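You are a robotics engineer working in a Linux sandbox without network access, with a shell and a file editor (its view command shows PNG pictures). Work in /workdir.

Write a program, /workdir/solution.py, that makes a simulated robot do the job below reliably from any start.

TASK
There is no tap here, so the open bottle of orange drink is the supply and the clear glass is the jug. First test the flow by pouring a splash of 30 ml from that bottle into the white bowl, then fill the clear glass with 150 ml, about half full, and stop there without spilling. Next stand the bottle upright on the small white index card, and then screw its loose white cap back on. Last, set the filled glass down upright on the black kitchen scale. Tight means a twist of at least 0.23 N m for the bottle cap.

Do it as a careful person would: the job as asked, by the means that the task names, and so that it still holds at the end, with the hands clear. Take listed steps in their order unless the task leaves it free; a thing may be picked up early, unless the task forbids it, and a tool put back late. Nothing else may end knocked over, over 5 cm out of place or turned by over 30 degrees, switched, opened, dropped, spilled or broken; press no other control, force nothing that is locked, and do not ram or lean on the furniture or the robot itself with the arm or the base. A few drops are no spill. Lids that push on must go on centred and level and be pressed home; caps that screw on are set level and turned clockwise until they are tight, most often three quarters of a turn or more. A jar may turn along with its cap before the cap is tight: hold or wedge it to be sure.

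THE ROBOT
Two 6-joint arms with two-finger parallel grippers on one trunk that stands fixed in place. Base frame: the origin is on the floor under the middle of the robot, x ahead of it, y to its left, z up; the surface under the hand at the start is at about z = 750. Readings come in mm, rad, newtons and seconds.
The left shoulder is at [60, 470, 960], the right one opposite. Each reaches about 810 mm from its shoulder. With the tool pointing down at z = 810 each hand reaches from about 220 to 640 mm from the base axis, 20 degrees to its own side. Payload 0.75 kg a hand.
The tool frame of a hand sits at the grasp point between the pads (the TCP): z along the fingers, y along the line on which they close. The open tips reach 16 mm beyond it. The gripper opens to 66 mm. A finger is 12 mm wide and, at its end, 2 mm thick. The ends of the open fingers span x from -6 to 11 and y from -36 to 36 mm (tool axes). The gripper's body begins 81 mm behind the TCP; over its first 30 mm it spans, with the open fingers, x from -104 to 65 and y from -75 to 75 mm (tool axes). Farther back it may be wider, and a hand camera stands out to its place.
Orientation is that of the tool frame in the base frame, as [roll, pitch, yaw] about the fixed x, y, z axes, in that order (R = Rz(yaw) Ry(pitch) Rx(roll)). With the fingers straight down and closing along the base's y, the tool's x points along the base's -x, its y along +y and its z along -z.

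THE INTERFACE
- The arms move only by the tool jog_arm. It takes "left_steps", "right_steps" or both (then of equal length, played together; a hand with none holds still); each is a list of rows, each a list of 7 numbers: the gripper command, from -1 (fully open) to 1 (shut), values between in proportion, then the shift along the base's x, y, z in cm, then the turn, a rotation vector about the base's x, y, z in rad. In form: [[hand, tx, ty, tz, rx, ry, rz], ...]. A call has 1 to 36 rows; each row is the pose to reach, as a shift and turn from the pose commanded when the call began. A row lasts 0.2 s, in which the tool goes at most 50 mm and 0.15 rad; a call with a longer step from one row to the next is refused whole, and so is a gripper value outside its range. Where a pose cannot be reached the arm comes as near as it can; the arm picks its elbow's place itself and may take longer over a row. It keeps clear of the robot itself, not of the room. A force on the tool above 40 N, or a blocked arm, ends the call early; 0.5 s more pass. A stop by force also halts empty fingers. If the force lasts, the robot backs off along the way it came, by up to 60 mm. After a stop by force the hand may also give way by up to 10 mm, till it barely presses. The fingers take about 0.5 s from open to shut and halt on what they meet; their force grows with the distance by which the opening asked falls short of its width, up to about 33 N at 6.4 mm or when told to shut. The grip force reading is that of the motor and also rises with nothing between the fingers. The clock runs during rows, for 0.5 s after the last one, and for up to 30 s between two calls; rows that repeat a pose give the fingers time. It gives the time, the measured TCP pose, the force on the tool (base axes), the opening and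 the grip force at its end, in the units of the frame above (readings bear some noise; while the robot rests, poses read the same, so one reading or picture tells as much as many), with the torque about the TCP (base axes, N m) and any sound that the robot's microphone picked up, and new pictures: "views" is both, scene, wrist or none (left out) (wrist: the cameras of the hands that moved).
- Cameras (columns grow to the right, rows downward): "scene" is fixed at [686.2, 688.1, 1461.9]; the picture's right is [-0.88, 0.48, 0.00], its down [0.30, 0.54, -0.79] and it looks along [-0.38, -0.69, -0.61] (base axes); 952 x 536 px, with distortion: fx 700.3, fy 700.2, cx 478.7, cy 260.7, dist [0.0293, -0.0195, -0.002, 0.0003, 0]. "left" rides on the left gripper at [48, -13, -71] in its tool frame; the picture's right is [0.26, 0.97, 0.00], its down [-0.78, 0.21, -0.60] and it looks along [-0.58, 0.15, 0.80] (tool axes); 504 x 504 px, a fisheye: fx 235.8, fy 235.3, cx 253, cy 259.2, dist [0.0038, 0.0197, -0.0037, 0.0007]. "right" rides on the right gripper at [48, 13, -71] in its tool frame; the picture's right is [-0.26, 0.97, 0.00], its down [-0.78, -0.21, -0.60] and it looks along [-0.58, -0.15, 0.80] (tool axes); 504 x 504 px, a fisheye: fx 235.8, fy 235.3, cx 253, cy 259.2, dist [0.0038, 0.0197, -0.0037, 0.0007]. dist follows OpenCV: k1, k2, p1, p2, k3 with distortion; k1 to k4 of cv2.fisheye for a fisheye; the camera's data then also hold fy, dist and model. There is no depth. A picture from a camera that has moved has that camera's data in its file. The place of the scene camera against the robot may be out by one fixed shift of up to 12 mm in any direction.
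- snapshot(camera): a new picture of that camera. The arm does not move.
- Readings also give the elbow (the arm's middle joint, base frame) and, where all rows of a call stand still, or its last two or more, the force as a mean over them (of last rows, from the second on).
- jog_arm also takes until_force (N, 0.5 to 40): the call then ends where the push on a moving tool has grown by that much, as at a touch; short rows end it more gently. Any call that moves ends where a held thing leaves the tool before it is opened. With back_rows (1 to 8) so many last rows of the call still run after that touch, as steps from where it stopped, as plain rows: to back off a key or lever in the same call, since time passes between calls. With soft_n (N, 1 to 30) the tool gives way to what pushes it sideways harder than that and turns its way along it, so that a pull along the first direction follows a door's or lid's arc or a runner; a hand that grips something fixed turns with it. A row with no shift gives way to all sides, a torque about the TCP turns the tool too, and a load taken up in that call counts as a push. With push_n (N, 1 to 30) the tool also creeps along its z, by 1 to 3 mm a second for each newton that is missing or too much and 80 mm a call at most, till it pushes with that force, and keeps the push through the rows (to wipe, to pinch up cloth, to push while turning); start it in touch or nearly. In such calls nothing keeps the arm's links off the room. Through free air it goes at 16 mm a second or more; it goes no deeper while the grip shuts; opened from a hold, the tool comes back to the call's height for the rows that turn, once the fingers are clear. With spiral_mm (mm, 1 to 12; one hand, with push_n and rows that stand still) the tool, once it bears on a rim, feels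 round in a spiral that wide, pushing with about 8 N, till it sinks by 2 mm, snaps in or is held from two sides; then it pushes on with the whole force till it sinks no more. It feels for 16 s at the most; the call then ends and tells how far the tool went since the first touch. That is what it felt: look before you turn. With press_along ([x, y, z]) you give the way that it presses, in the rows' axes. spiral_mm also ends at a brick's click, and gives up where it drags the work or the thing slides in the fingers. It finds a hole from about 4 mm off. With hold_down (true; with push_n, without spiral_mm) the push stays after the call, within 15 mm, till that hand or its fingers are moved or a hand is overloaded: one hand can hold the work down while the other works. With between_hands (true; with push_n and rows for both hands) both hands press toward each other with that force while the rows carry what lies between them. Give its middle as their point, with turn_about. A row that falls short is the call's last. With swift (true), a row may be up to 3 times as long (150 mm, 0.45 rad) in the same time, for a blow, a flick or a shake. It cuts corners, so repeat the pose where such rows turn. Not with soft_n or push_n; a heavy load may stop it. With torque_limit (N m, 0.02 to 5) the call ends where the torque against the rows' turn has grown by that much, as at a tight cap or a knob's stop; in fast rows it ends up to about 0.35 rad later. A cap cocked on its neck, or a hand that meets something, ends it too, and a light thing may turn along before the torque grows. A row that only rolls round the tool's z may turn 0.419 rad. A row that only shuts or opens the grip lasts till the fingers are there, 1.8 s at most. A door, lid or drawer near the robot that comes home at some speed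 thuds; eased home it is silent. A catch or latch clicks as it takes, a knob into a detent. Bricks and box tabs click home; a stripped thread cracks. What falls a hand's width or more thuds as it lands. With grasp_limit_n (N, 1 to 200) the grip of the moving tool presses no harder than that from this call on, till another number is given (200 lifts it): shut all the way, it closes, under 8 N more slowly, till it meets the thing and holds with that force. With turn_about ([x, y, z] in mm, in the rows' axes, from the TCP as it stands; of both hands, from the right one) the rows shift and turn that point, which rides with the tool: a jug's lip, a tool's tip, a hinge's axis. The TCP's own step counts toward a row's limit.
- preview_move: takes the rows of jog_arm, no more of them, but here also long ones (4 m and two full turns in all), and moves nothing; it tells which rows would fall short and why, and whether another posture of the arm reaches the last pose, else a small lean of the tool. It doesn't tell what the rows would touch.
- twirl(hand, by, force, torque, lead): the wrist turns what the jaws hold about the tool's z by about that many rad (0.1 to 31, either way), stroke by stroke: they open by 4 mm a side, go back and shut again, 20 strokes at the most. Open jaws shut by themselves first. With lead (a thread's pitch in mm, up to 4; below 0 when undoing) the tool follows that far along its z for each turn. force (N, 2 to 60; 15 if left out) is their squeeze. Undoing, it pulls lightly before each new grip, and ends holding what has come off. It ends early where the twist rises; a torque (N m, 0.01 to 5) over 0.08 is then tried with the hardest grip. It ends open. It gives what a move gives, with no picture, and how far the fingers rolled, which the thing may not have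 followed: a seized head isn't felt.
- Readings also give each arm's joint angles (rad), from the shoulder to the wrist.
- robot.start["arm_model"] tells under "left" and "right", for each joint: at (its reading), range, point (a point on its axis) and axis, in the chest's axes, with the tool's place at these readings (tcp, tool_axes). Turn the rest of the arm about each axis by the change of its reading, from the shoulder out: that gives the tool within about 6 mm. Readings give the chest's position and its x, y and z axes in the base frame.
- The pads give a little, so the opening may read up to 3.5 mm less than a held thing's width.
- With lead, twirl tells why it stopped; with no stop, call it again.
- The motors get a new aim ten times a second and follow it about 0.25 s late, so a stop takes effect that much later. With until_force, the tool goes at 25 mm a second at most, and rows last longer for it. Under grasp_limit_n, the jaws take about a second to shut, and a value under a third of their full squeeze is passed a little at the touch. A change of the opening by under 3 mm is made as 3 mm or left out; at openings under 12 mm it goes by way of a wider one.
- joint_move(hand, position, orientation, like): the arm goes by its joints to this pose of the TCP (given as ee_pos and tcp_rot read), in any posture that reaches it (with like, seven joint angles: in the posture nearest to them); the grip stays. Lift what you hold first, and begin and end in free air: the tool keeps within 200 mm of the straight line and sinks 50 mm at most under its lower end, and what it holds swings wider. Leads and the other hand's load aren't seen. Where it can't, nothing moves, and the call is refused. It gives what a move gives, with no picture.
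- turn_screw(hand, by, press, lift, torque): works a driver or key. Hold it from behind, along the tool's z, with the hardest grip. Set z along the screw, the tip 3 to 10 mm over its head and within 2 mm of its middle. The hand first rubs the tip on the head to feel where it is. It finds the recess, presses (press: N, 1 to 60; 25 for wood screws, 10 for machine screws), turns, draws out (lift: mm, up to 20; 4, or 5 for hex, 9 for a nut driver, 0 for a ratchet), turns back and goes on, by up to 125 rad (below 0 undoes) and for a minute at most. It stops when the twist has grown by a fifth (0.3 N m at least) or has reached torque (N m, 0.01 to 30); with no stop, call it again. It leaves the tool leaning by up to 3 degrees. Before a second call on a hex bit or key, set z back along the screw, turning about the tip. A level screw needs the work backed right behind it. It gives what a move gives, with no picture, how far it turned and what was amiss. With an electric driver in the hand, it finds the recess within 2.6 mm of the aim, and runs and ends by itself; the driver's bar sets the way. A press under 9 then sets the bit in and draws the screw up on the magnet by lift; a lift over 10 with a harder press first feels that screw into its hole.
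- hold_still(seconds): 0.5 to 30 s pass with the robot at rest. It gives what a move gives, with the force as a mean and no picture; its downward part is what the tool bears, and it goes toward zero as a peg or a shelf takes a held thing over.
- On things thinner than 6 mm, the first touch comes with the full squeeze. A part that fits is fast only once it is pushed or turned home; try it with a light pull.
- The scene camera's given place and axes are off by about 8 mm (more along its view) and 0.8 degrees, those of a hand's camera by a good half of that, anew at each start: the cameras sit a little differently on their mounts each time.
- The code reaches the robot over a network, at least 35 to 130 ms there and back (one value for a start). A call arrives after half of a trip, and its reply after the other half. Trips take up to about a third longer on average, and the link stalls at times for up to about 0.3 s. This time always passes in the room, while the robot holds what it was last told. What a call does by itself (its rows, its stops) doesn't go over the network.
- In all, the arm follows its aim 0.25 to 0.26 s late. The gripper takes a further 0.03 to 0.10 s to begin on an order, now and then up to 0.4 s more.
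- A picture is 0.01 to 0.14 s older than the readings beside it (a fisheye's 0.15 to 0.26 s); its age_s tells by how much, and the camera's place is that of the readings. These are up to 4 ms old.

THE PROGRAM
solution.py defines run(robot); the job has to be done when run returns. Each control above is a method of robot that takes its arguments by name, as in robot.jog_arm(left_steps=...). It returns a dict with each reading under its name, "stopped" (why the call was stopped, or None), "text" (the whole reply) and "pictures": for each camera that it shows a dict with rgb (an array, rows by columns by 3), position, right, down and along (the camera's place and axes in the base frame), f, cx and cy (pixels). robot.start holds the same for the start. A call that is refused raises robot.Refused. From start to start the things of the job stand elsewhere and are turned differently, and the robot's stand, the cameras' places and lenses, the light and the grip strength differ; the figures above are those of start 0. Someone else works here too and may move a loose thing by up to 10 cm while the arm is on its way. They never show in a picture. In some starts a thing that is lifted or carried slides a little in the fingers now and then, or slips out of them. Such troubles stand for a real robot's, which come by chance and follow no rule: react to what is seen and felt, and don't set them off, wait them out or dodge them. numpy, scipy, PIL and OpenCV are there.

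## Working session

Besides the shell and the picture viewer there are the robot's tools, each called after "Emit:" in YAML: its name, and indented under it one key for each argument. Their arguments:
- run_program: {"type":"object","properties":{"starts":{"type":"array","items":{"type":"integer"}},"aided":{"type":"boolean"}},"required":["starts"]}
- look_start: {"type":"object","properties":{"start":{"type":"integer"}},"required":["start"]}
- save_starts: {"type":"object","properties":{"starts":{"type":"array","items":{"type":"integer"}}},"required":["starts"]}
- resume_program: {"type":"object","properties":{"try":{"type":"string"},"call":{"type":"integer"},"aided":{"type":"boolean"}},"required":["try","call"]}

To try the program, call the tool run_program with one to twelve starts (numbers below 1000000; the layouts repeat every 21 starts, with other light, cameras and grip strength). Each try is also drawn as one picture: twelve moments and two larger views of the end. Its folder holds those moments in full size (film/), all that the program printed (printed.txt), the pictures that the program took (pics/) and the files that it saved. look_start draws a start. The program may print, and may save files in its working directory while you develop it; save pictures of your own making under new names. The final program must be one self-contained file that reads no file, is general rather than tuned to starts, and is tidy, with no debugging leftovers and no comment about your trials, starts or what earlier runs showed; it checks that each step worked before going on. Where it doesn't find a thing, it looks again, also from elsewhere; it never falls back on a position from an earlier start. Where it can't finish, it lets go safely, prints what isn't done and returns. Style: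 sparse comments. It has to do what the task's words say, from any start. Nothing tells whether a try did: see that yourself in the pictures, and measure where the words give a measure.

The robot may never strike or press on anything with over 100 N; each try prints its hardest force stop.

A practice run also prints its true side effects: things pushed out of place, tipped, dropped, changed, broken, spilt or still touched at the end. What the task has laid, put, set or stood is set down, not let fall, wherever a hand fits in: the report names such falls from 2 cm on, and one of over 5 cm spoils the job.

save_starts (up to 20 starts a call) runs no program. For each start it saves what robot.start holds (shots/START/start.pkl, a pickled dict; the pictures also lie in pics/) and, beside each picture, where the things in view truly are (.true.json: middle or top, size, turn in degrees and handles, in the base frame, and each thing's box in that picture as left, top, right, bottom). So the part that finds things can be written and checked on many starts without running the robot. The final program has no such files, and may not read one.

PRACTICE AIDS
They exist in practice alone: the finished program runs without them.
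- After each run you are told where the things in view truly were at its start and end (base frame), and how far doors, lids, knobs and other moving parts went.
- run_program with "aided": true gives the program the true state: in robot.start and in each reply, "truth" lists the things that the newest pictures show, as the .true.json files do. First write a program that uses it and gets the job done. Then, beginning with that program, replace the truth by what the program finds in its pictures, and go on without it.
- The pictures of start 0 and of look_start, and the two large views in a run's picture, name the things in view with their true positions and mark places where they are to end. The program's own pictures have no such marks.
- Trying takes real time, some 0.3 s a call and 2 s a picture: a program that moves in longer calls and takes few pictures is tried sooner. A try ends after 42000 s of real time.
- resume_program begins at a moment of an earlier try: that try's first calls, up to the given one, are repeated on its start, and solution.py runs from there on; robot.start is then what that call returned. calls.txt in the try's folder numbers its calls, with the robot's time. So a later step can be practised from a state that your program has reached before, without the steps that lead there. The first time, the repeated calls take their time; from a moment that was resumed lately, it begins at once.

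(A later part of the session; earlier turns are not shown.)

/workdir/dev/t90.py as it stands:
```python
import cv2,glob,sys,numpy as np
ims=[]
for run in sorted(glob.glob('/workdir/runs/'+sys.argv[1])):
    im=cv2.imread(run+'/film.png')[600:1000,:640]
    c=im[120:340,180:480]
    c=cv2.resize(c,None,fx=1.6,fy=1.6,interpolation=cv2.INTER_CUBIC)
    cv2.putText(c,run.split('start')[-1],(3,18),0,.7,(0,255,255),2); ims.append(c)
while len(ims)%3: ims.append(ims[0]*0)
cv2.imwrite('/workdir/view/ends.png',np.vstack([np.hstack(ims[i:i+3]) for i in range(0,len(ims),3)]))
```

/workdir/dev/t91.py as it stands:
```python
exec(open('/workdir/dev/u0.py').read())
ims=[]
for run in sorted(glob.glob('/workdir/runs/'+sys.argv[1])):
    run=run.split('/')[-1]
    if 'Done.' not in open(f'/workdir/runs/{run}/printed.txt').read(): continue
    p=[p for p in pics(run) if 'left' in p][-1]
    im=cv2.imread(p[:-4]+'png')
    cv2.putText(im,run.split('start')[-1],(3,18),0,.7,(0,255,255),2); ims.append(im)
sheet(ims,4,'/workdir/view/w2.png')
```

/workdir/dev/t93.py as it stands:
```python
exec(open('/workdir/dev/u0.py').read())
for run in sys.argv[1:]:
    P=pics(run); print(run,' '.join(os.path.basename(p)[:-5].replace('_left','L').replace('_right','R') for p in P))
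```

Emit:
run_program:
  starts: [117,118,119,120,121,122,123,124,125,126,127,128]

```text
start 117: the program ran to its end; ended at 92 s after 48 calls; force stops 0; side effects: none; picture: runs/035_start117/film.png
truly, at the start (base frame, mm): sports drink bottle middle [481.0, -28.0, 852.0], turned -91.0 degrees; cereal bowl middle [338.0, 252.0, 784.0], turned 100.0 degrees; tumbler middle [490.0, 94.0, 796.0], turned 102.0 degrees; index card middle [476.0, -255.0, 751.0], turned -44.0 degrees; kitchen scale middle [337.0, 27.0, 759.0], turned 0.0 degrees; kitchen scale tare button middle [392.0, -59.0, 769.0], slid to -0.0 (shut 0.0, open 2.0); bottle cap middle [380.0, -140.0, 757.0], turned -90.0 degrees; shaker lid middle [627.0, 235.0, 831.0], turned -52.0 degrees; pepper dial middle [626.0, 236.0, 830.0], turned to 90.0 degrees (shut 0.0, open 90.0); paracord middle [580.0, 153.0, 753.0]; shaker lid middle [656.0, 198.0, 831.0], turned -70.0 degrees; salt dial middle [657.0, 198.0, 830.0], turned to 0.0 degrees (shut 0.0, open 90.0); pepper shaker middle [627.0, 235.0, 791.0], turned -52.0 degrees; salt shaker middle [656.0, 198.0, 791.0], turned -70.0 degrees
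truly, at the end (base frame, mm): sports drink bottle middle [322.0, 440.0, 852.0], turned -73.0 degrees; cereal bowl middle [338.0, 252.0, 784.0], turned 100.0 degrees; tumbler middle [490.0, 94.0, 796.0], turned 102.0 degrees; index card middle [476.0, -255.0, 751.0], turned -44.0 degrees; kitchen scale middle [337.0, 27.0, 759.0], turned 0.0 degrees; paracord offcut middle [521.0, -456.0, 752.0]; paracord offcut middle [516.0, 526.0, 752.0]; shaker lid middle [627.0, 235.0, 831.0], turned -52.0 degrees; pepper dial middle [626.0, 236.0, 830.0], turned to 90.0 degrees (shut 0.0, open 90.0); paracord middle [603.0, -315.0, 753.0]; pepper shaker middle [627.0, 235.0, 791.0], turned -52.0 degrees; shaker lid middle [656.0, 198.0, 831.0], turned -70.0 degrees; salt dial middle [657.0, 198.0, 830.0], turned to 0.0 degrees (shut 0.0, open 90.0); candle lid middle [750.0, -400.0, 791.0], turned -90.0 degrees; salt shaker middle [656.0, 198.0, 791.0], turned -70.0 degrees; cord lock middle [585.0, -669.0, 756.0], turned -75.0 degrees
truly, parts that move: kitchen scale tare button slides from 0 (shut) to 2 (open) mm: -0 at the start, -0 to -0 on the way, -0 at the end; pepper dial turns from 0 (shut) to 90 (open) degrees: 90 at the start, 90 to 90 on the way, 90 at the end; salt dial turns from 0 (shut) to 90 (open) degrees: 0 at the start, 0 to 0 on the way, 0 at the end; left sunglasses arm turns from 0 (shut) to 82 (open) degrees: -0 at the start, -0 to -0 on the way, -0 at the end; right sunglasses arm turns from 0 (shut) to 90 (open) degrees: 0 at the start, 0 to 0 on the way, 0 at the end
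Looking for the bottle, as the left hand lost what it held.
Stopped, as the bottle was not found. Not done: pour 30 ml into the bowl and 150 ml into the glass; stand the bottle on the card; screw the cap on; set the glass on the scale

start 118: the program ran to its end; ended at 990 s after 783 calls; force stops 0; side effects: none; picture: runs/035_start118/film.png
truly, at the start (base frame, mm): sports drink bottle middle [494.0, 0.0, 852.0], turned -2.0 degrees; cereal bowl middle [412.0, 361.0, 784.0], turned 0.0 degrees; tumbler middle [490.0, 126.0, 796.0], turned -88.0 degrees; index card middle [477.0, -167.0, 751.0], turned -92.0 degrees; kitchen scale middle [315.0, 70.0, 759.0], turned -90.0 degrees; kitchen scale tare button middle [229.0, 15.0, 769.0], slid to -0.0 (shut 0.0, open 2.0); bottle cap middle [380.0, -90.0, 757.0], turned -90.0 degrees; paracord middle [580.0, 203.0, 753.0]; shaker lid middle [627.0, 285.0, 831.0], turned -52.0 degrees; pepper dial middle [626.0, 286.0, 830.0], turned to 90.0 degrees (shut 0.0, open 90.0); shaker lid middle [656.0, 248.0, 831.0], turned -70.0 degrees; salt dial middle [657.0, 248.0, 830.0], turned to 0.0 degrees (shut 0.0, open 90.0); pepper shaker middle [627.0, 285.0, 791.0], turned -52.0 degrees; salt shaker middle [656.0, 248.0, 791.0], turned -70.0 degrees
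truly, at the end (base frame, mm): sports drink bottle middle [473.0, -171.0, 854.0], turned -12.0 degrees; cereal bowl middle [412.0, 361.0, 784.0], turned 0.0 degrees; tumbler middle [317.0, 63.0, 814.0], turned -104.0 degrees; index card middle [477.0, -169.0, 751.0], turned -92.0 degrees; kitchen scale middle [315.0, 70.0, 759.0], turned -90.0 degrees; bottle cap middle [473.0, -171.0, 952.0], turned -41.0 degrees; shaker lid middle [627.0, 285.0, 831.0], turned -52.0 degrees; pepper dial middle [626.0, 286.0, 830.0], turned to 90.0 degrees (shut 0.0, open 90.0); paracord offcut middle [521.0, -406.0, 752.0]; paracord offcut middle [516.0, 576.0, 752.0]; shaker lid middle [656.0, 248.0, 831.0], turned -70.0 degrees; salt dial middle [657.0, 248.0, 830.0], turned to 0.0 degrees (shut 0.0, open 90.0); pepper shaker middle [627.0, 285.0, 791.0], turned -52.0 degrees; paracord middle [603.0, -265.0, 753.0]; cord lock middle [585.0, -619.0, 756.0], turned -75.0 degrees; salt shaker middle [656.0, 248.0, 791.0], turned -70.0 degrees
truly, parts that move: kitchen scale tare button slides from 0 (shut) to 2 (open) mm: -0 at the start, -0 to -0 on the way, -0 at the end; pepper dial turns from 0 (shut) to 90 (open) degrees: 90 at the start, 90 to 90 on the way, 90 at the end; salt dial turns from 0 (shut) to 90 (open) degrees: 0 at the start, 0 to 0 on the way, 0 at the end; left sunglasses arm turns from 0 (shut) to 82 (open) degrees: -0 at the start, -0 to -0 on the way, -0 at the end; right sunglasses arm turns from 0 (shut) to 90 (open) degrees: 0 at the start, 0 to 0 on the way, 0 at the end; spark wheel turns from 0 (shut) to 360 (open) degrees: 0 at the start, 0 to 0 on the way, 0 at the end; black plunger slides from 0 (shut) to 4 (open) mm: -0 at the start, -0 to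 -0 on the way, -0 at the end
The bowl holds about 34 ml.
Gripping anew, as the bottle has slid.
Gripping anew, as the bottle has slid.
Gripping anew, as the bottle has slid.
Looking for the bottle, as the left hand lost what it held.
The glass holds about 149 ml.
Gripping anew, as the cap did not go onto the neck.
Done.

start 119: the program ran to its end; ended at 594 s after 464 calls; force stops 0; side effects: none; picture: runs/035_start119/film.png
truly, at the start (base frame, mm): sports drink bottle middle [484.0, -39.0, 852.0], turned -99.0 degrees; cereal bowl middle [347.0, 278.0, 784.0], turned -10.0 degrees; tumbler middle [504.0, 136.0, 796.0], turned 14.0 degrees; index card middle [476.0, -197.0, 751.0], turned -62.0 degrees; kitchen scale middle [315.0, 70.0, 759.0], turned -90.0 degrees; kitchen scale tare button middle [229.0, 15.0, 769.0], slid to -0.0 (shut 0.0, open 2.0); bottle cap middle [380.0, -90.0, 757.0], turned -90.0 degrees; shaker lid middle [626.0, 286.0, 831.0], turned -52.0 degrees; paracord middle [580.0, 203.0, 753.0]; pepper dial middle [626.0, 286.0, 830.0], turned to 90.0 degrees (shut 0.0, open 90.0); shaker lid middle [656.0, 248.0, 831.0], turned -70.0 degrees; salt dial middle [657.0, 248.0, 830.0], turned to 0.0 degrees (shut 0.0, open 90.0); pepper shaker middle [626.0, 286.0, 791.0], turned -52.0 degrees; salt shaker middle [656.0, 248.0, 791.0], turned -70.0 degrees
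truly, at the end (base frame, mm): sports drink bottle middle [482.0, -192.0, 854.0], turned -104.0 degrees; cereal bowl middle [347.0, 278.0, 784.0], turned -10.0 degrees; tumbler middle [307.0, 63.0, 814.0], turned -5.0 degrees; index card middle [476.0, -197.0, 751.0], turned -63.0 degrees; kitchen scale middle [315.0, 70.0, 759.0], turned -90.0 degrees; bottle cap middle [482.0, -192.0, 952.0], turned -12.0 degrees; shaker lid middle [626.0, 286.0, 831.0], turned -52.0 degrees; pepper dial middle [626.0, 286.0, 830.0], turned to 90.0 degrees (shut 0.0, open 90.0); paracord offcut middle [521.0, -406.0, 752.0]; shaker lid middle [656.0, 248.0, 831.0], turned -70.0 degrees; paracord offcut middle [516.0, 576.0, 752.0]; salt dial middle [657.0, 248.0, 830.0], turned to 0.0 degrees (shut 0.0, open 90.0); pepper shaker middle [626.0, 286.0, 791.0], turned -52.0 degrees; black plunger middle [574.0, -621.0, 756.0], slid to -0.0 (shut 0.0, open 4.0); salt shaker middle [656.0, 248.0, 791.0], turned -70.0 degrees; paracord middle [603.0, -265.0, 753.0]
truly, parts that move: kitchen scale tare button slides from 0 (shut) to 2 (open) mm: -0 at the start, -0 to -0 on the way, -0 at the end; pepper dial turns from 0 (shut) to 90 (open) degrees: 90 at the start, 90 to 90 on the way, 90 at the end; salt dial turns from 0 (shut) to 90 (open) degrees: 0 at the start, 0 to 0 on the way, 0 at the end; black plunger slides from 0 (shut) to 4 (open) mm: -0 at the start, -0 to -0 on the way, -0 at the end; left sunglasses arm turns from 0 (shut) to 82 (open) degrees: -0 at the start, -0 to -0 on the way, -0 at the end; right sunglasses arm turns from 0 (shut) to 90 (open) degrees: 0 at the start, 0 to 0 on the way, 0 at the end; gas lever slides from 0 (shut) to 3 (open) mm: -0 at the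 start, -0 to -0 on the way, -0 at the end; spark wheel turns from 0 (shut) to 360 (open) degrees: 0 at the start, 0 to 0 on the way, 0 at the end
The bowl holds about 26 ml.
Gripping anew, as the bottle has slid.
The glass holds about 144 ml.
Done.

start 120: the program ran to its end; ended at 146 s after 77 calls; force stops 0; side effects: orange drink tipped; spilled 255 ml or g; something was spilt; picture: runs/035_start120/film.png
truly, at the start (base frame, mm): sports drink bottle middle [510.0, 10.0, 852.0], turned -90.0 degrees; cereal bowl middle [416.0, 350.0, 784.0], turned 176.0 degrees; tumbler middle [506.0, 189.0, 796.0], turned 76.0 degrees; index card middle [480.0, -100.0, 751.0], turned -90.0 degrees; kitchen scale middle [315.0, 120.0, 759.0], turned -90.0 degrees; black plunger middle [574.0, -572.0, 756.0], slid to -0.0 (shut 0.0, open 4.0); cord lock middle [585.0, -569.0, 756.0], turned -75.0 degrees; kitchen scale tare button middle [229.0, 65.0, 769.0], slid to -0.0 (shut 0.0, open 2.0); bottle cap middle [380.0, -40.0, 757.0], turned -90.0 degrees
truly, at the end (base frame, mm): sports drink bottle middle [222.0, 428.0, 785.0], turned 167.0 degrees; cereal bowl middle [417.0, 348.0, 784.0], turned 176.0 degrees; tumbler middle [506.0, 189.0, 796.0], turned 76.0 degrees; index card middle [480.0, -100.0, 751.0], turned -90.0 degrees; kitchen scale middle [315.0, 120.0, 759.0], turned -90.0 degrees; shaker lid middle [627.0, 335.0, 831.0], turned -52.0 degrees; pepper dial middle [626.0, 336.0, 830.0], turned to 90.0 degrees (shut 0.0, open 90.0); shaker lid middle [656.0, 298.0, 831.0], turned -70.0 degrees; paracord offcut middle [521.0, -356.0, 752.0]; salt dial middle [657.0, 298.0, 830.0], turned to 0.0 degrees (shut 0.0,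 open 90.0); pepper shaker middle [627.0, 335.0, 791.0], turned -52.0 degrees; black plunger middle [574.0, -572.0, 756.0], slid to -0.0 (shut 0.0, open 4.0); cord lock middle [585.0, -569.0, 756.0], turned -75.0 degrees; salt shaker middle [656.0, 298.0, 791.0], turned -70.0 degrees; paracord offcut middle [516.0, 626.0, 752.0]; paracord middle [580.0, 253.0, 753.0]
truly, parts that move: black plunger slides from 0 (shut) to 4 (open) mm: -0 at the start, -0 to -0 on the way, -0 at the end; kitchen scale tare button slides from 0 (shut) to 2 (open) mm: -0 at the start, -0 to -0 on the way, -0 at the end; pepper dial turns from 0 (shut) to 90 (open) degrees: 90 at the start, 90 to 90 on the way, 90 at the end; salt dial turns from 0 (shut) to 90 (open) degrees: 0 at the start, 0 to 0 on the way, 0 at the end; left sunglasses arm turns from 0 (shut) to 82 (open) degrees: -0 at the start, -0 to -0 on the way, -0 at the end; right sunglasses arm turns from 0 (shut) to 90 (open) degrees: 0 at the start, 0 to 0 on the way, 0 at the end
Looking for the bottle, as the left hand lost what it held.
Looking for the bottle, as the left hand lost what it held.
Stopped, as the bottle was not found. Not done: pour 30 ml into the bowl and 150 ml into the glass; stand the bottle on the card; screw the cap on; set the glass on the scale

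start 121: the program ran to its end; ended at 509 s after 390 calls; force stops 0; side effects: none; picture: runs/035_start121/film.png
truly, at the start (base frame, mm): sports drink bottle middle [510.0, -40.0, 852.0], turned -90.0 degrees; cereal bowl middle [343.0, 316.0, 784.0], turned 158.0 degrees; tumbler middle [499.0, 81.0, 796.0], turned -139.0 degrees; index card middle [480.0, -150.0, 751.0], turned -90.0 degrees; kitchen scale middle [315.0, 70.0, 759.0], turned -90.0 degrees; kitchen scale tare button middle [229.0, 15.0, 769.0], slid to -0.0 (shut 0.0, open 2.0); bottle cap middle [380.0, -90.0, 757.0], turned -90.0 degrees; paracord middle [580.0, 203.0, 753.0]; shaker lid middle [626.0, 286.0, 831.0], turned -52.0 degrees; pepper dial middle [626.0, 286.0, 830.0], turned to 90.0 degrees (shut 0.0, open 90.0); shaker lid middle [656.0, 248.0, 831.0], turned -70.0 degrees; salt dial middle [657.0, 248.0, 830.0], turned to 0.0 degrees (shut 0.0, open 90.0); pepper shaker middle [626.0, 286.0, 791.0], turned -52.0 degrees; salt shaker middle [656.0, 248.0, 791.0], turned -70.0 degrees
truly, at the end (base frame, mm): sports drink bottle middle [482.0, -153.0, 854.0], turned -96.0 degrees; cereal bowl middle [343.0, 316.0, 784.0], turned 158.0 degrees; tumbler middle [311.0, 68.0, 814.0], turned -143.0 degrees; index card middle [480.0, -150.0, 751.0], turned -90.0 degrees; kitchen scale middle [315.0, 70.0, 759.0], turned -90.0 degrees; bottle cap middle [482.0, -153.0, 952.0], turned -27.0 degrees; shaker lid middle [626.0, 286.0, 831.0], turned -52.0 degrees; pepper dial middle [626.0, 286.0, 830.0], turned to 90.0 degrees (shut 0.0, open 90.0); paracord offcut middle [521.0, -406.0, 752.0]; paracord offcut middle [516.0, 576.0, 752.0]; shaker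 lid middle [656.0, 248.0, 831.0], turned -70.0 degrees; salt dial middle [657.0, 248.0, 830.0], turned to 0.0 degrees (shut 0.0, open 90.0); pepper shaker middle [626.0, 286.0, 791.0], turned -52.0 degrees; cord lock middle [585.0, -619.0, 756.0], turned -75.0 degrees; paracord middle [603.0, -265.0, 753.0]; salt shaker middle [656.0, 248.0, 791.0], turned -70.0 degrees
truly, parts that move: kitchen scale tare button slides from 0 (shut) to 2 (open) mm: -0 at the start, -0 to -0 on the way, -0 at the end; pepper dial turns from 0 (shut) to 90 (open) degrees: 90 at the start, 90 to 90 on the way, 90 at the end; salt dial turns from 0 (shut) to 90 (open) degrees: 0 at the start, 0 to 0 on the way, 0 at the end; left sunglasses arm turns from 0 (shut) to 82 (open) degrees: -0 at the start, -0 to -0 on the way, -0 at the end; right sunglasses arm turns from 0 (shut) to 90 (open) degrees: 0 at the start, 0 to 0 on the way, 0 at the end; spark wheel turns from 0 (shut) to 360 (open) degrees: 0 at the start, 0 to 0 on the way, 0 at the end; black plunger slides from 0 (shut) to 4 (open) mm: -0 at the start, -0 to -0 on the way, -0 at the end
The bowl holds about 26 ml.
The glass holds about 152 ml.
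Done.

start 122: the program ran to its end; ended at 590 s after 432 calls; force stops 0; side effects: none; picture: runs/035_start122/film.png
truly, at the start (base frame, mm): sports drink bottle middle [537.0, 33.0, 852.0], turned -8.0 degrees; cereal bowl middle [410.0, 394.0, 784.0], turned 110.0 degrees; tumbler middle [548.0, 156.0, 796.0], turned -96.0 degrees; index card middle [525.0, -142.0, 751.0], turned -145.0 degrees; kitchen scale middle [356.0, 126.0, 759.0], turned -76.0 degrees; kitchen scale tare button middle [286.0, 52.0, 769.0], slid to -0.0 (shut 0.0, open 2.0); bottle cap middle [430.0, -40.0, 757.0], turned -90.0 degrees
truly, at the end (base frame, mm): sports drink bottle middle [521.0, -147.0, 854.0], turned -11.0 degrees; cereal bowl middle [410.0, 394.0, 784.0], turned 110.0 degrees; tumbler middle [362.0, 127.0, 814.0], turned -105.0 degrees; index card middle [525.0, -143.0, 751.0], turned -145.0 degrees; kitchen scale middle [356.0, 126.0, 759.0], turned -76.0 degrees; bottle cap middle [521.0, -147.0, 952.0], turned -52.0 degrees; shaker lid middle [677.0, 335.0, 831.0], turned -52.0 degrees; pepper dial middle [676.0, 336.0, 830.0], turned to 90.0 degrees (shut 0.0, open 90.0); paracord offcut middle [571.0, -356.0, 752.0]; shaker lid middle [706.0, 298.0, 831.0], turned -70.0 degrees; salt dial middle [707.0, 298.0, 830.0], turned to 0.0 degrees (shut 0.0, open 90.0); pepper shaker middle [677.0, 335.0, 791.0], turned -52.0 degrees; cord lock middle [635.0, -569.0, 756.0], turned -75.0 degrees; paracord offcut middle [566.0, 626.0, 752.0]; salt shaker middle [706.0, 298.0, 791.0], turned -70.0 degrees; paracord middle [630.0, 253.0, 753.0]
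truly, parts that move: kitchen scale tare button slides from 0 (shut) to 2 (open) mm: -0 at the start, -0 to -0 on the way, -0 at the end; pepper dial turns from 0 (shut) to 90 (open) degrees: 90 at the start, 90 to 90 on the way, 90 at the end; salt dial turns from 0 (shut) to 90 (open) degrees: 0 at the start, 0 to 0 on the way, 0 at the end; black plunger slides from 0 (shut) to 4 (open) mm: -0 at the start, -0 to -0 on the way, -0 at the end; left sunglasses arm turns from 0 (shut) to 82 (open) degrees: -0 at the start, -0 to -0 on the way, -0 at the end; right sunglasses arm turns from 0 (shut) to 90 (open) degrees: 0 at the start, 0 to 0 on the way, 0 at the end; spark wheel turns from 0 (shut) to 360 (open) degrees: 0 at the start, 0 to 0 on the way, 0 at the end; gas lever slides from 0 (shut) to 3 (open) mm: -0 at the start, -0 to -0 on the way, -0 at the end
The bowl holds about 26 ml.
The glass holds about 146 ml.
Done.

start 123: the program ran to its end; ended at 505 s after 427 calls; force stops 0; side effects: none; picture: runs/035_start123/film.png
truly, at the start (base frame, mm): sports drink bottle middle [508.0, 5.0, 852.0], turned 96.0 degrees; cereal bowl middle [388.0, 385.0, 784.0], turned 88.0 degrees; tumbler middle [503.0, 121.0, 796.0], turned -103.0 degrees; index card middle [480.0, -150.0, 751.0], turned -90.0 degrees; kitchen scale middle [335.0, 65.0, 759.0], turned -8.0 degrees; kitchen scale tare button middle [378.0, -28.0, 769.0], slid to -0.0 (shut 0.0, open 2.0); bottle cap middle [380.0, -90.0, 757.0], turned -90.0 degrees; shaker lid middle [627.0, 285.0, 831.0], turned -52.0 degrees; pepper dial middle [626.0, 286.0, 830.0], turned to 90.0 degrees (shut 0.0, open 90.0); paracord middle [580.0, 203.0, 753.0]; shaker lid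 middle [656.0, 248.0, 831.0], turned -70.0 degrees; salt dial middle [657.0, 248.0, 830.0], turned to 0.0 degrees (shut 0.0, open 90.0)
truly, at the end (base frame, mm): sports drink bottle middle [478.0, -155.0, 854.0], turned 84.0 degrees; cereal bowl middle [388.0, 385.0, 784.0], turned 88.0 degrees; tumbler middle [339.0, 62.0, 814.0], turned -118.0 degrees; index card middle [481.0, -150.0, 751.0], turned -87.0 degrees; kitchen scale middle [335.0, 65.0, 759.0], turned -8.0 degrees; bottle cap middle [478.0, -155.0, 952.0], turned -41.0 degrees; paracord offcut middle [521.0, -406.0, 752.0]; shaker lid middle [627.0, 285.0, 831.0], turned -52.0 degrees; pepper dial middle [626.0, 286.0, 830.0], turned to 90.0 degrees (shut 0.0, open 90.0); paracord offcut middle [516.0, 576.0, 752.0]; shaker lid middle [656.0, 248.0, 831.0], turned -70.0 degrees; salt dial middle [657.0, 248.0, 830.0], turned to 0.0 degrees (shut 0.0, open 90.0); pepper shaker middle [627.0, 285.0, 791.0], turned -52.0 degrees; black plunger middle [574.0, -622.0, 756.0], slid to -0.0 (shut 0.0, open 4.0); paracord middle [603.0, -265.0, 753.0]; cord lock middle [585.0, -619.0, 756.0], turned -75.0 degrees
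truly, parts that move: kitchen scale tare button slides from 0 (shut) to 2 (open) mm: -0 at the start, -0 to -0 on the way, -0 at the end; pepper dial turns from 0 (shut) to 90 (open) degrees: 90 at the start, 90 to 90 on the way, 90 at the end; salt dial turns from 0 (shut) to 90 (open) degrees: 0 at the start, 0 to 0 on the way, 0 at the end; black plunger slides from 0 (shut) to 4 (open) mm: -0 at the start, -0 to -0 on the way, -0 at the end; left sunglasses arm turns from 0 (shut) to 82 (open) degrees: -0 at the start, -0 to -0 on the way, -0 at the end; right sunglasses arm turns from 0 (shut) to 90 (open) degrees: 0 at the start, 0 to 0 on the way, 0 at the end; spark wheel turns from 0 (shut) to 360 (open) degrees: 0 at the start, 0 to 0 on the way, 0 at the end
The bowl holds about 34 ml.
The glass holds about 142 ml.
Done.

start 124: the program ran to its end; ended at 536 s after 428 calls; force stops 0; side effects: none; picture: runs/035_start124/film.png
truly, at the start (base frame, mm): sports drink bottle middle [491.0, 7.0, 852.0], turned -10.0 degrees; cereal bowl middle [420.0, 397.0, 784.0], turned 93.0 degrees; tumbler middle [499.0, 132.0, 796.0], turned -137.0 degrees; index card middle [480.0, -149.0, 751.0], turned 93.0 degrees; kitchen scale middle [331.0, 129.0, 759.0], turned 0.0 degrees; bottle cap middle [380.0, -40.0, 757.0], turned -90.0 degrees; kitchen scale tare button middle [387.0, 43.0, 769.0], slid to -0.0 (shut 0.0, open 2.0); paracord middle [580.0, 253.0, 753.0]; shaker lid middle [626.0, 336.0, 831.0], turned -52.0 degrees; pepper dial middle [626.0, 336.0, 830.0], turned to 90.0 degrees (shut 0.0, open 90.0); shaker lid middle [656.0, 298.0, 831.0], turned -70.0 degrees; salt dial middle [657.0, 298.0, 830.0], turned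 to 0.0 degrees (shut 0.0, open 90.0)
truly, at the end (base frame, mm): sports drink bottle middle [487.0, -157.0, 854.0], turned -7.0 degrees; cereal bowl middle [420.0, 397.0, 784.0], turned 94.0 degrees; tumbler middle [326.0, 121.0, 814.0], turned -152.0 degrees; index card middle [480.0, -149.0, 751.0], turned 93.0 degrees; kitchen scale middle [331.0, 129.0, 759.0], turned 0.0 degrees; bottle cap middle [487.0, -157.0, 952.0], turned -45.0 degrees; shaker lid middle [626.0, 336.0, 831.0], turned -52.0 degrees; pepper dial middle [626.0, 336.0, 830.0], turned to 90.0 degrees (shut 0.0, open 90.0); paracord offcut middle [521.0, -356.0, 752.0]; shaker lid middle [656.0, 298.0, 831.0], turned -70.0 degrees; salt dial middle [657.0, 298.0, 830.0], turned to 0.0 degrees (shut 0.0, open 90.0); pepper shaker middle [626.0, 336.0, 791.0], turned -52.0 degrees; cord lock middle [585.0, -569.0, 756.0], turned -75.0 degrees; salt shaker middle [656.0, 298.0, 791.0], turned -70.0 degrees; paracord offcut middle [516.0, 626.0, 752.0]; paracord middle [580.0, 253.0, 753.0]
truly, parts that move: kitchen scale tare button slides from 0 (shut) to 2 (open) mm: -0 at the start, -0 to -0 on the way, -0 at the end; pepper dial turns from 0 (shut) to 90 (open) degrees: 90 at the start, 90 to 90 on the way, 90 at the end; salt dial turns from 0 (shut) to 90 (open) degrees: 0 at the start, 0 to 0 on the way, 0 at the end; left sunglasses arm turns from 0 (shut) to 82 (open) degrees: -0 at the start, -0 to -0 on the way, -0 at the end; right sunglasses arm turns from 0 (shut) to 90 (open) degrees: 0 at the start, 0 to 0 on the way, 0 at the end; gas lever slides from 0 (shut) to 3 (open) mm: -0 at the start, -0 to -0 on the way, -0 at the end; spark wheel turns from 0 (shut) to 360 (open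) degrees: 0 at the start, 0 to 0 on the way, 0 at the end
The bowl holds about 29 ml.
The glass holds about 148 ml.
Done.

start 125: the program ran to its end; ended at 553 s after 415 calls; force stops 0; side effects: none; picture: runs/035_start125/film.png
truly, at the start (base frame, mm): sports drink bottle middle [496.0, -29.0, 852.0], turned -4.0 degrees; cereal bowl middle [384.0, 258.0, 784.0], turned -143.0 degrees; tumbler middle [515.0, 80.0, 796.0], turned 1.0 degrees; index card middle [473.0, -246.0, 751.0], turned 152.0 degrees; kitchen scale middle [315.0, 20.0, 759.0], turned -90.0 degrees; bottle cap middle [380.0, -140.0, 757.0], turned -90.0 degrees; kitchen scale tare button middle [229.0, -35.0, 769.0], slid to -0.0 (shut 0.0, open 2.0); shaker lid middle [627.0, 235.0, 831.0], turned -52.0 degrees; pepper dial middle [626.0, 236.0, 830.0], turned to 90.0 degrees (shut 0.0, open 90.0); paracord middle [580.0, 153.0, 753.0]; shaker lid middle [656.0, 198.0, 831.0], turned -70.0 degrees; salt dial middle [657.0, 198.0, 830.0], turned to 0.0 degrees (shut 0.0, open 90.0); pepper shaker middle [627.0, 235.0, 791.0], turned -52.0 degrees; salt shaker middle [656.0, 198.0, 791.0], turned -70.0 degrees
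truly, at the end (base frame, mm): sports drink bottle middle [465.0, -221.0, 854.0], turned -19.0 degrees; cereal bowl middle [384.0, 258.0, 784.0], turned -143.0 degrees; tumbler middle [306.0, 5.0, 814.0], turned -18.0 degrees; index card middle [462.0, -217.0, 751.0], turned 152.0 degrees; kitchen scale middle [315.0, 20.0, 759.0], turned -90.0 degrees; bottle cap middle [465.0, -221.0, 952.0], turned -19.0 degrees; paracord offcut middle [521.0, -456.0, 752.0]; paracord offcut middle [516.0, 526.0, 752.0]; shaker lid middle [627.0, 235.0, 831.0], turned -52.0 degrees; pepper dial middle [626.0, 236.0, 830.0], turned to 90.0 degrees (shut 0.0, open 90.0); paracord middle [603.0, -315.0, 753.0]; pepper shaker middle [627.0, 235.0, 791.0], turned -52.0 degrees; shaker lid middle [656.0, 198.0, 831.0], turned -70.0 degrees; salt dial middle [657.0, 198.0, 830.0], turned to 0.0 degrees (shut 0.0, open 90.0); candle lid middle [750.0, -400.0, 791.0], turned -90.0 degrees; cord lock middle [585.0, -669.0, 756.0], turned -75.0 degrees
truly, parts that move: kitchen scale tare button slides from 0 (shut) to 2 (open) mm: -0 at the start, -0 to -0 on the way, -0 at the end; pepper dial turns from 0 (shut) to 90 (open) degrees: 90 at the start, 90 to 90 on the way, 90 at the end; salt dial turns from 0 (shut) to 90 (open) degrees: 0 at the start, 0 to 0 on the way, 0 at the end; left sunglasses arm turns from 0 (shut) to 82 (open) degrees: -0 at the start, -0 to -0 on the way, -0 at the end; right sunglasses arm turns from 0 (shut) to 90 (open) degrees: 0 at the start, 0 to 0 on the way, 0 at the end; gas lever slides from 0 (shut) to 3 (open) mm: -0 at the start, -0 to -0 on the way, -0 at the end; spark wheel turns from 0 (shut) to 360 (open) degrees: 0 at the start, 0 to 0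 on the way, 0 at the end; black plunger slides from 0 (shut) to 4 (open) mm: -0 at the start, -0 to -0 on the way, -0 at the end
The bowl holds about 33 ml.
The glass holds about 153 ml.
Done.

start 126: the program ran to its end; ended at 600 s after 458 calls; force stops 0; side effects: none; picture: runs/035_start126/film.png
truly, at the start (base frame, mm): sports drink bottle middle [488.0, 10.0, 852.0], turned -11.0 degrees; cereal bowl middle [384.0, 306.0, 784.0], turned 12.0 degrees; tumbler middle [500.0, 110.0, 796.0], turned 180.0 degrees; index card middle [471.0, -206.0, 751.0], turned 90.0 degrees; kitchen scale middle [314.0, 36.0, 759.0], turned 92.0 degrees; bottle cap middle [380.0, -90.0, 757.0], turned -90.0 degrees; kitchen scale tare button middle [398.0, 94.0, 769.0], slid to -0.0 (shut 0.0, open 2.0); shaker lid middle [627.0, 285.0, 831.0], turned -52.0 degrees; pepper dial middle [626.0, 286.0, 830.0], turned to 90.0 degrees (shut 0.0, open 90.0); shaker lid middle [656.0, 248.0, 831.0], turned -70.0 degrees; salt dial middle [657.0, 248.0, 830.0], turned to 0.0 degrees (shut 0.0, open 90.0); paracord middle [580.0, 203.0, 753.0]; pepper shaker middle [627.0, 285.0, 791.0], turned -52.0 degrees; salt shaker middle [656.0, 248.0, 791.0], turned -70.0 degrees
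truly, at the end (base frame, mm): sports drink bottle middle [462.0, -213.0, 854.0], turned -26.0 degrees; cereal bowl middle [384.0, 306.0, 784.0], turned 12.0 degrees; tumbler middle [311.0, 23.0, 814.0], turned 167.0 degrees; index card middle [471.0, -206.0, 751.0], turned 91.0 degrees; kitchen scale middle [314.0, 36.0, 759.0], turned 92.0 degrees; bottle cap middle [462.0, -213.0, 952.0], turned -37.0 degrees; paracord offcut middle [521.0, -406.0, 752.0]; shaker lid middle [627.0, 285.0, 831.0], turned -52.0 degrees; pepper dial middle [626.0, 286.0, 830.0], turned to 90.0 degrees (shut 0.0, open 90.0); paracord offcut middle [516.0, 576.0, 752.0]; shaker lid middle [656.0, 248.0, 831.0], turned -70.0 degrees; salt dial middle [657.0, 248.0, 830.0], turned to 0.0 degrees (shut 0.0, open 90.0); pepper shaker middle [627.0, 285.0, 791.0], turned -52.0 degrees; paracord middle [603.0, -265.0, 753.0]; cord lock middle [585.0, -619.0, 756.0], turned -75.0 degrees; salt shaker middle [656.0, 248.0, 791.0], turned -70.0 degrees
truly, parts that move: kitchen scale tare button slides from 0 (shut) to 2 (open) mm: -0 at the start, -0 to -0 on the way, -0 at the end; pepper dial turns from 0 (shut) to 90 (open) degrees: 90 at the start, 90 to 90 on the way, 90 at the end; salt dial turns from 0 (shut) to 90 (open) degrees: 0 at the start, 0 to 0 on the way, 0 at the end; left sunglasses arm turns from 0 (shut) to 82 (open) degrees: -0 at the start, -0 to -0 on the way, -0 at the end; right sunglasses arm turns from 0 (shut) to 90 (open) degrees: 0 at the start, 0 to 0 on the way, 0 at the end; black plunger slides from 0 (shut) to 4 (open) mm: -0 at the start, -0 to -0 on the way, -0 at the end
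The bowl holds about 36 ml.
The glass holds about 147 ml.
Done.

start 127: the program ran to its end; ended at 524 s after 394 calls; force stops 0; side effects: none; picture: runs/035_start127/film.png
truly, at the start (base frame, mm): sports drink bottle middle [504.0, -92.0, 852.0], turned 81.0 degrees; cereal bowl middle [391.0, 302.0, 784.0], turned -125.0 degrees; tumbler middle [512.0, 10.0, 796.0], turned -7.0 degrees; index card middle [480.0, -200.0, 751.0], turned -90.0 degrees; kitchen scale middle [332.0, 57.0, 759.0], turned -7.0 degrees; bottle cap middle [380.0, -140.0, 757.0], turned -90.0 degrees; kitchen scale tare button middle [377.0, -35.0, 769.0], slid to -0.0 (shut 0.0, open 2.0); shaker lid middle [627.0, 235.0, 831.0], turned -52.0 degrees; pepper dial middle [626.0, 236.0, 830.0], turned to 90.0 degrees (shut 0.0, open 90.0); paracord middle [580.0, 153.0, 753.0]; shaker lid middle [656.0, 198.0, 831.0], turned -70.0 degrees; salt dial middle [657.0, 198.0, 830.0], turned to 0.0 degrees (shut 0.0, open 90.0); pepper shaker middle [627.0, 235.0, 791.0], turned -52.0 degrees; salt shaker middle [656.0, 198.0, 791.0], turned -70.0 degrees; paracord middle [603.0, -315.0, 753.0]
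truly, at the end (base frame, mm): sports drink bottle middle [482.0, -203.0, 854.0], turned 79.0 degrees; cereal bowl middle [391.0, 302.0, 784.0], turned -125.0 degrees; tumbler middle [327.0, 48.0, 814.0], turned -14.0 degrees; index card middle [480.0, -200.0, 751.0], turned -90.0 degrees; kitchen scale middle [332.0, 57.0, 759.0], turned -7.0 degrees; bottle cap middle [482.0, -203.0, 952.0], turned -20.0 degrees; paracord offcut middle [521.0, -456.0, 752.0]; paracord offcut middle [516.0, 526.0, 752.0]; shaker lid middle [627.0, 235.0, 831.0], turned -52.0 degrees; pepper dial middle [626.0, 236.0, 830.0], turned to 90.0 degrees (shut 0.0, open 90.0); paracord middle [603.0, -315.0, 753.0]; pepper shaker middle [627.0, 235.0, 791.0], turned -52.0 degrees; shaker lid middle [656.0, 198.0, 831.0], turned -70.0 degrees; salt dial middle [657.0, 198.0, 830.0], turned to 0.0 degrees (shut 0.0, open 90.0); candle lid middle [750.0, -400.0, 791.0], turned -90.0 degrees; black plunger middle [574.0, -672.0, 756.0], slid to -0.0 (shut 0.0, open 4.0)
truly, parts that move: kitchen scale tare button slides from 0 (shut) to 2 (open) mm: -0 at the start, -0 to -0 on the way, -0 at the end; pepper dial turns from 0 (shut) to 90 (open) degrees: 90 at the start, 90 to 90 on the way, 90 at the end; salt dial turns from 0 (shut) to 90 (open) degrees: 0 at the start, 0 to 0 on the way, 0 at the end; left sunglasses arm turns from 0 (shut) to 82 (open) degrees: -0 at the start, -0 to -0 on the way, -0 at the end; right sunglasses arm turns from 0 (shut) to 90 (open) degrees: 0 at the start, 0 to 0 on the way, 0 at the end; spark wheel turns from 0 (shut) to 360 (open) degrees: 0 at the start, 0 to 0 on the way, 0 at the end; green plunger slides from 0 (shut) to 4 (open) mm: -0 at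 the start, -0 to -0 on the way, -0 at the end; black plunger slides from 0 (shut) to 4 (open) mm: -0 at the start, -0 to -0 on the way, -0 at the end
The bowl holds about 32 ml.
The glass holds about 144 ml.
Done.

start 128: the program ran to its end; ended at 491 s after 334 calls; force stops 0; side effects: none; picture: runs/035_start128/film.png
truly, at the start (base frame, mm): sports drink bottle middle [493.0, -27.0, 852.0], turned 30.0 degrees; cereal bowl middle [347.0, 347.0, 784.0], turned -168.0 degrees; tumbler middle [488.0, 177.0, 796.0], turned -16.0 degrees; index card middle [496.0, -176.0, 751.0], turned -75.0 degrees; kitchen scale middle [340.0, 73.0, 759.0], turned 0.0 degrees; cord lock middle [585.0, -619.0, 756.0], turned -75.0 degrees; kitchen scale tare button middle [395.0, -13.0, 769.0], slid to -0.0 (shut 0.0, open 2.0); shaker lid middle [626.0, 286.0, 831.0], turned -52.0 degrees; pepper dial middle [626.0, 286.0, 830.0], turned to 90.0 degrees (shut 0.0, open 90.0); bottle cap middle [380.0, -90.0, 757.0], turned -90.0 degrees; paracord offcut middle [521.0, -406.0, 752.0]; paracord middle [580.0, 203.0, 753.0]; shaker lid middle [656.0, 248.0, 831.0], turned -70.0 degrees; salt dial middle [657.0, 248.0, 830.0], turned to 0.0 degrees (shut 0.0, open 90.0)
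truly, at the end (base frame, mm): sports drink bottle middle [497.0, -172.0, 854.0], turned 18.0 degrees; cereal bowl middle [347.0, 347.0, 784.0], turned -168.0 degrees; tumbler middle [333.0, 67.0, 814.0], turned -31.0 degrees; index card middle [496.0, -176.0, 751.0], turned -75.0 degrees; kitchen scale middle [340.0, 73.0, 759.0], turned 0.0 degrees; bottle cap middle [497.0, -172.0, 952.0], turned -40.0 degrees; shaker lid middle [626.0, 286.0, 831.0], turned -52.0 degrees; pepper dial middle [626.0, 286.0, 830.0], turned to 90.0 degrees (shut 0.0, open 90.0); paracord offcut middle [521.0, -406.0, 752.0]; paracord offcut middle [516.0, 576.0, 752.0]; shaker lid middle [656.0, 248.0, 831.0], turned -70.0 degrees; salt dial middle [657.0, 248.0, 830.0], turned to 0.0 degrees (shut 0.0, open 90.0); pepper shaker middle [626.0, 286.0, 791.0], turned -52.0 degrees; cord lock middle [585.0, -619.0, 756.0], turned -75.0 degrees; paracord middle [603.0, -265.0, 753.0]; salt shaker middle [656.0, 248.0, 791.0], turned -70.0 degrees
truly, parts that move: kitchen scale tare button slides from 0 (shut) to 2 (open) mm: -0 at the start, -0 to -0 on the way, -0 at the end; pepper dial turns from 0 (shut) to 90 (open) degrees: 90 at the start, 90 to 90 on the way, 90 at the end; salt dial turns from 0 (shut) to 90 (open) degrees: 0 at the start, 0 to 0 on the way, 0 at the end; left sunglasses arm turns from 0 (shut) to 82 (open) degrees: -0 at the start, -0 to -0 on the way, -0 at the end; right sunglasses arm turns from 0 (shut) to 90 (open) degrees: 0 at the start, 0 to 0 on the way, 0 at the end
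The bowl holds about 30 ml.
The glass holds about 153 ml.
Done.
```

```bash
cd /workdir; cmp solution.py old/sol35.py && echo same; python3 dev/t91.py '035_*'; python3 dev/t90.py '035_*'; tail -22 runs/035_start117/calls.txt | tr '\n' ';'; echo; sed -n 18,62p runs/035_start120/calls.txt | tr '\n' ';'; python3 dev/t93.py 035_start117 035_start120
```

```text
same
27 47.4 s jog_arm;28 49.2 s jog_arm;29 49.9 s joint_move;30 51.3 s jog_arm;31 54.1 s jog_arm;32 54.1 s snapshot;33 57.2 s jog_arm;34 64.9 s jog_arm;35 65.0 s snapshot;36 69.3 s jog_arm;37 69.4 s snapshot;38 73.1 s jog_arm;39 73.2 s snapshot;40 77.1 s jog_arm;41 77.2 s snapshot;42 81.4 s jog_arm;43 81.5 s snapshot;44 86.4 s jog_arm;45 87.7 s jog_arm;46 88.7 s jog_arm;47 90.0 s jog_arm;48 91.8 s jog_arm;
18 31.6 s jog_arm;19 32.3 s joint_move;20 33.5 s jog_arm;21 34.6 s jog_arm;22 36.2 s jog_arm;23 37.7 s jog_arm;24 37.8 s snapshot;25 40.2 s jog_arm;26 40.3 s snapshot;27 41.8 s jog_arm;28 41.9 s snapshot;29 43.8 s jog_arm;30 43.8 s snapshot;31 46.3 s jog_arm;32 46.4 s snapshot;33 48.1 s jog_arm;34 49.6 s jog_arm;35 49.7 s snapshot;36 49.9 s snapshot;37 54.6 s jog_arm;38 60.0 s jog_arm;39 60.7 s joint_move;40 61.7 s jog_arm;41 63.4 s jog_arm;42 64.2 s joint_move;43 65.6 s jog_arm;44 67.0 s jog_arm;45 74.5 s jog_arm;46 74.6 s snapshot;47 79.8 s jog_arm;48 79.9 s snapshot;49 83.5 s jog_arm;50 83.5 s snapshot;51 88.1 s jog_arm;52 88.2 s snapshot;53 92.4 s jog_arm;54 92.4 s snapshot;55 97.0 s jog_arm;56 97.0 s snapshot;57 103.3 s jog_arm;58 110.1 s jog_arm;59 111.6 s jog_arm;60 111.7 s snapshot;61 114.2 s jog_arm;62 115.6 s jog_arm;035_start117 000L 000_scene 000R 006L 010L 012L 015L 017L 020L 027L 028L 040R 044L 046R 049L 051L 054L
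035_start120 000L 000_scene 000R 006L 010L 012L 015L 019L 029L 031L 034L 036L 038L 042L 043L 057L 060R 062L 065R 067L 070L 076L 081L 085L 087L 090L 092L
```

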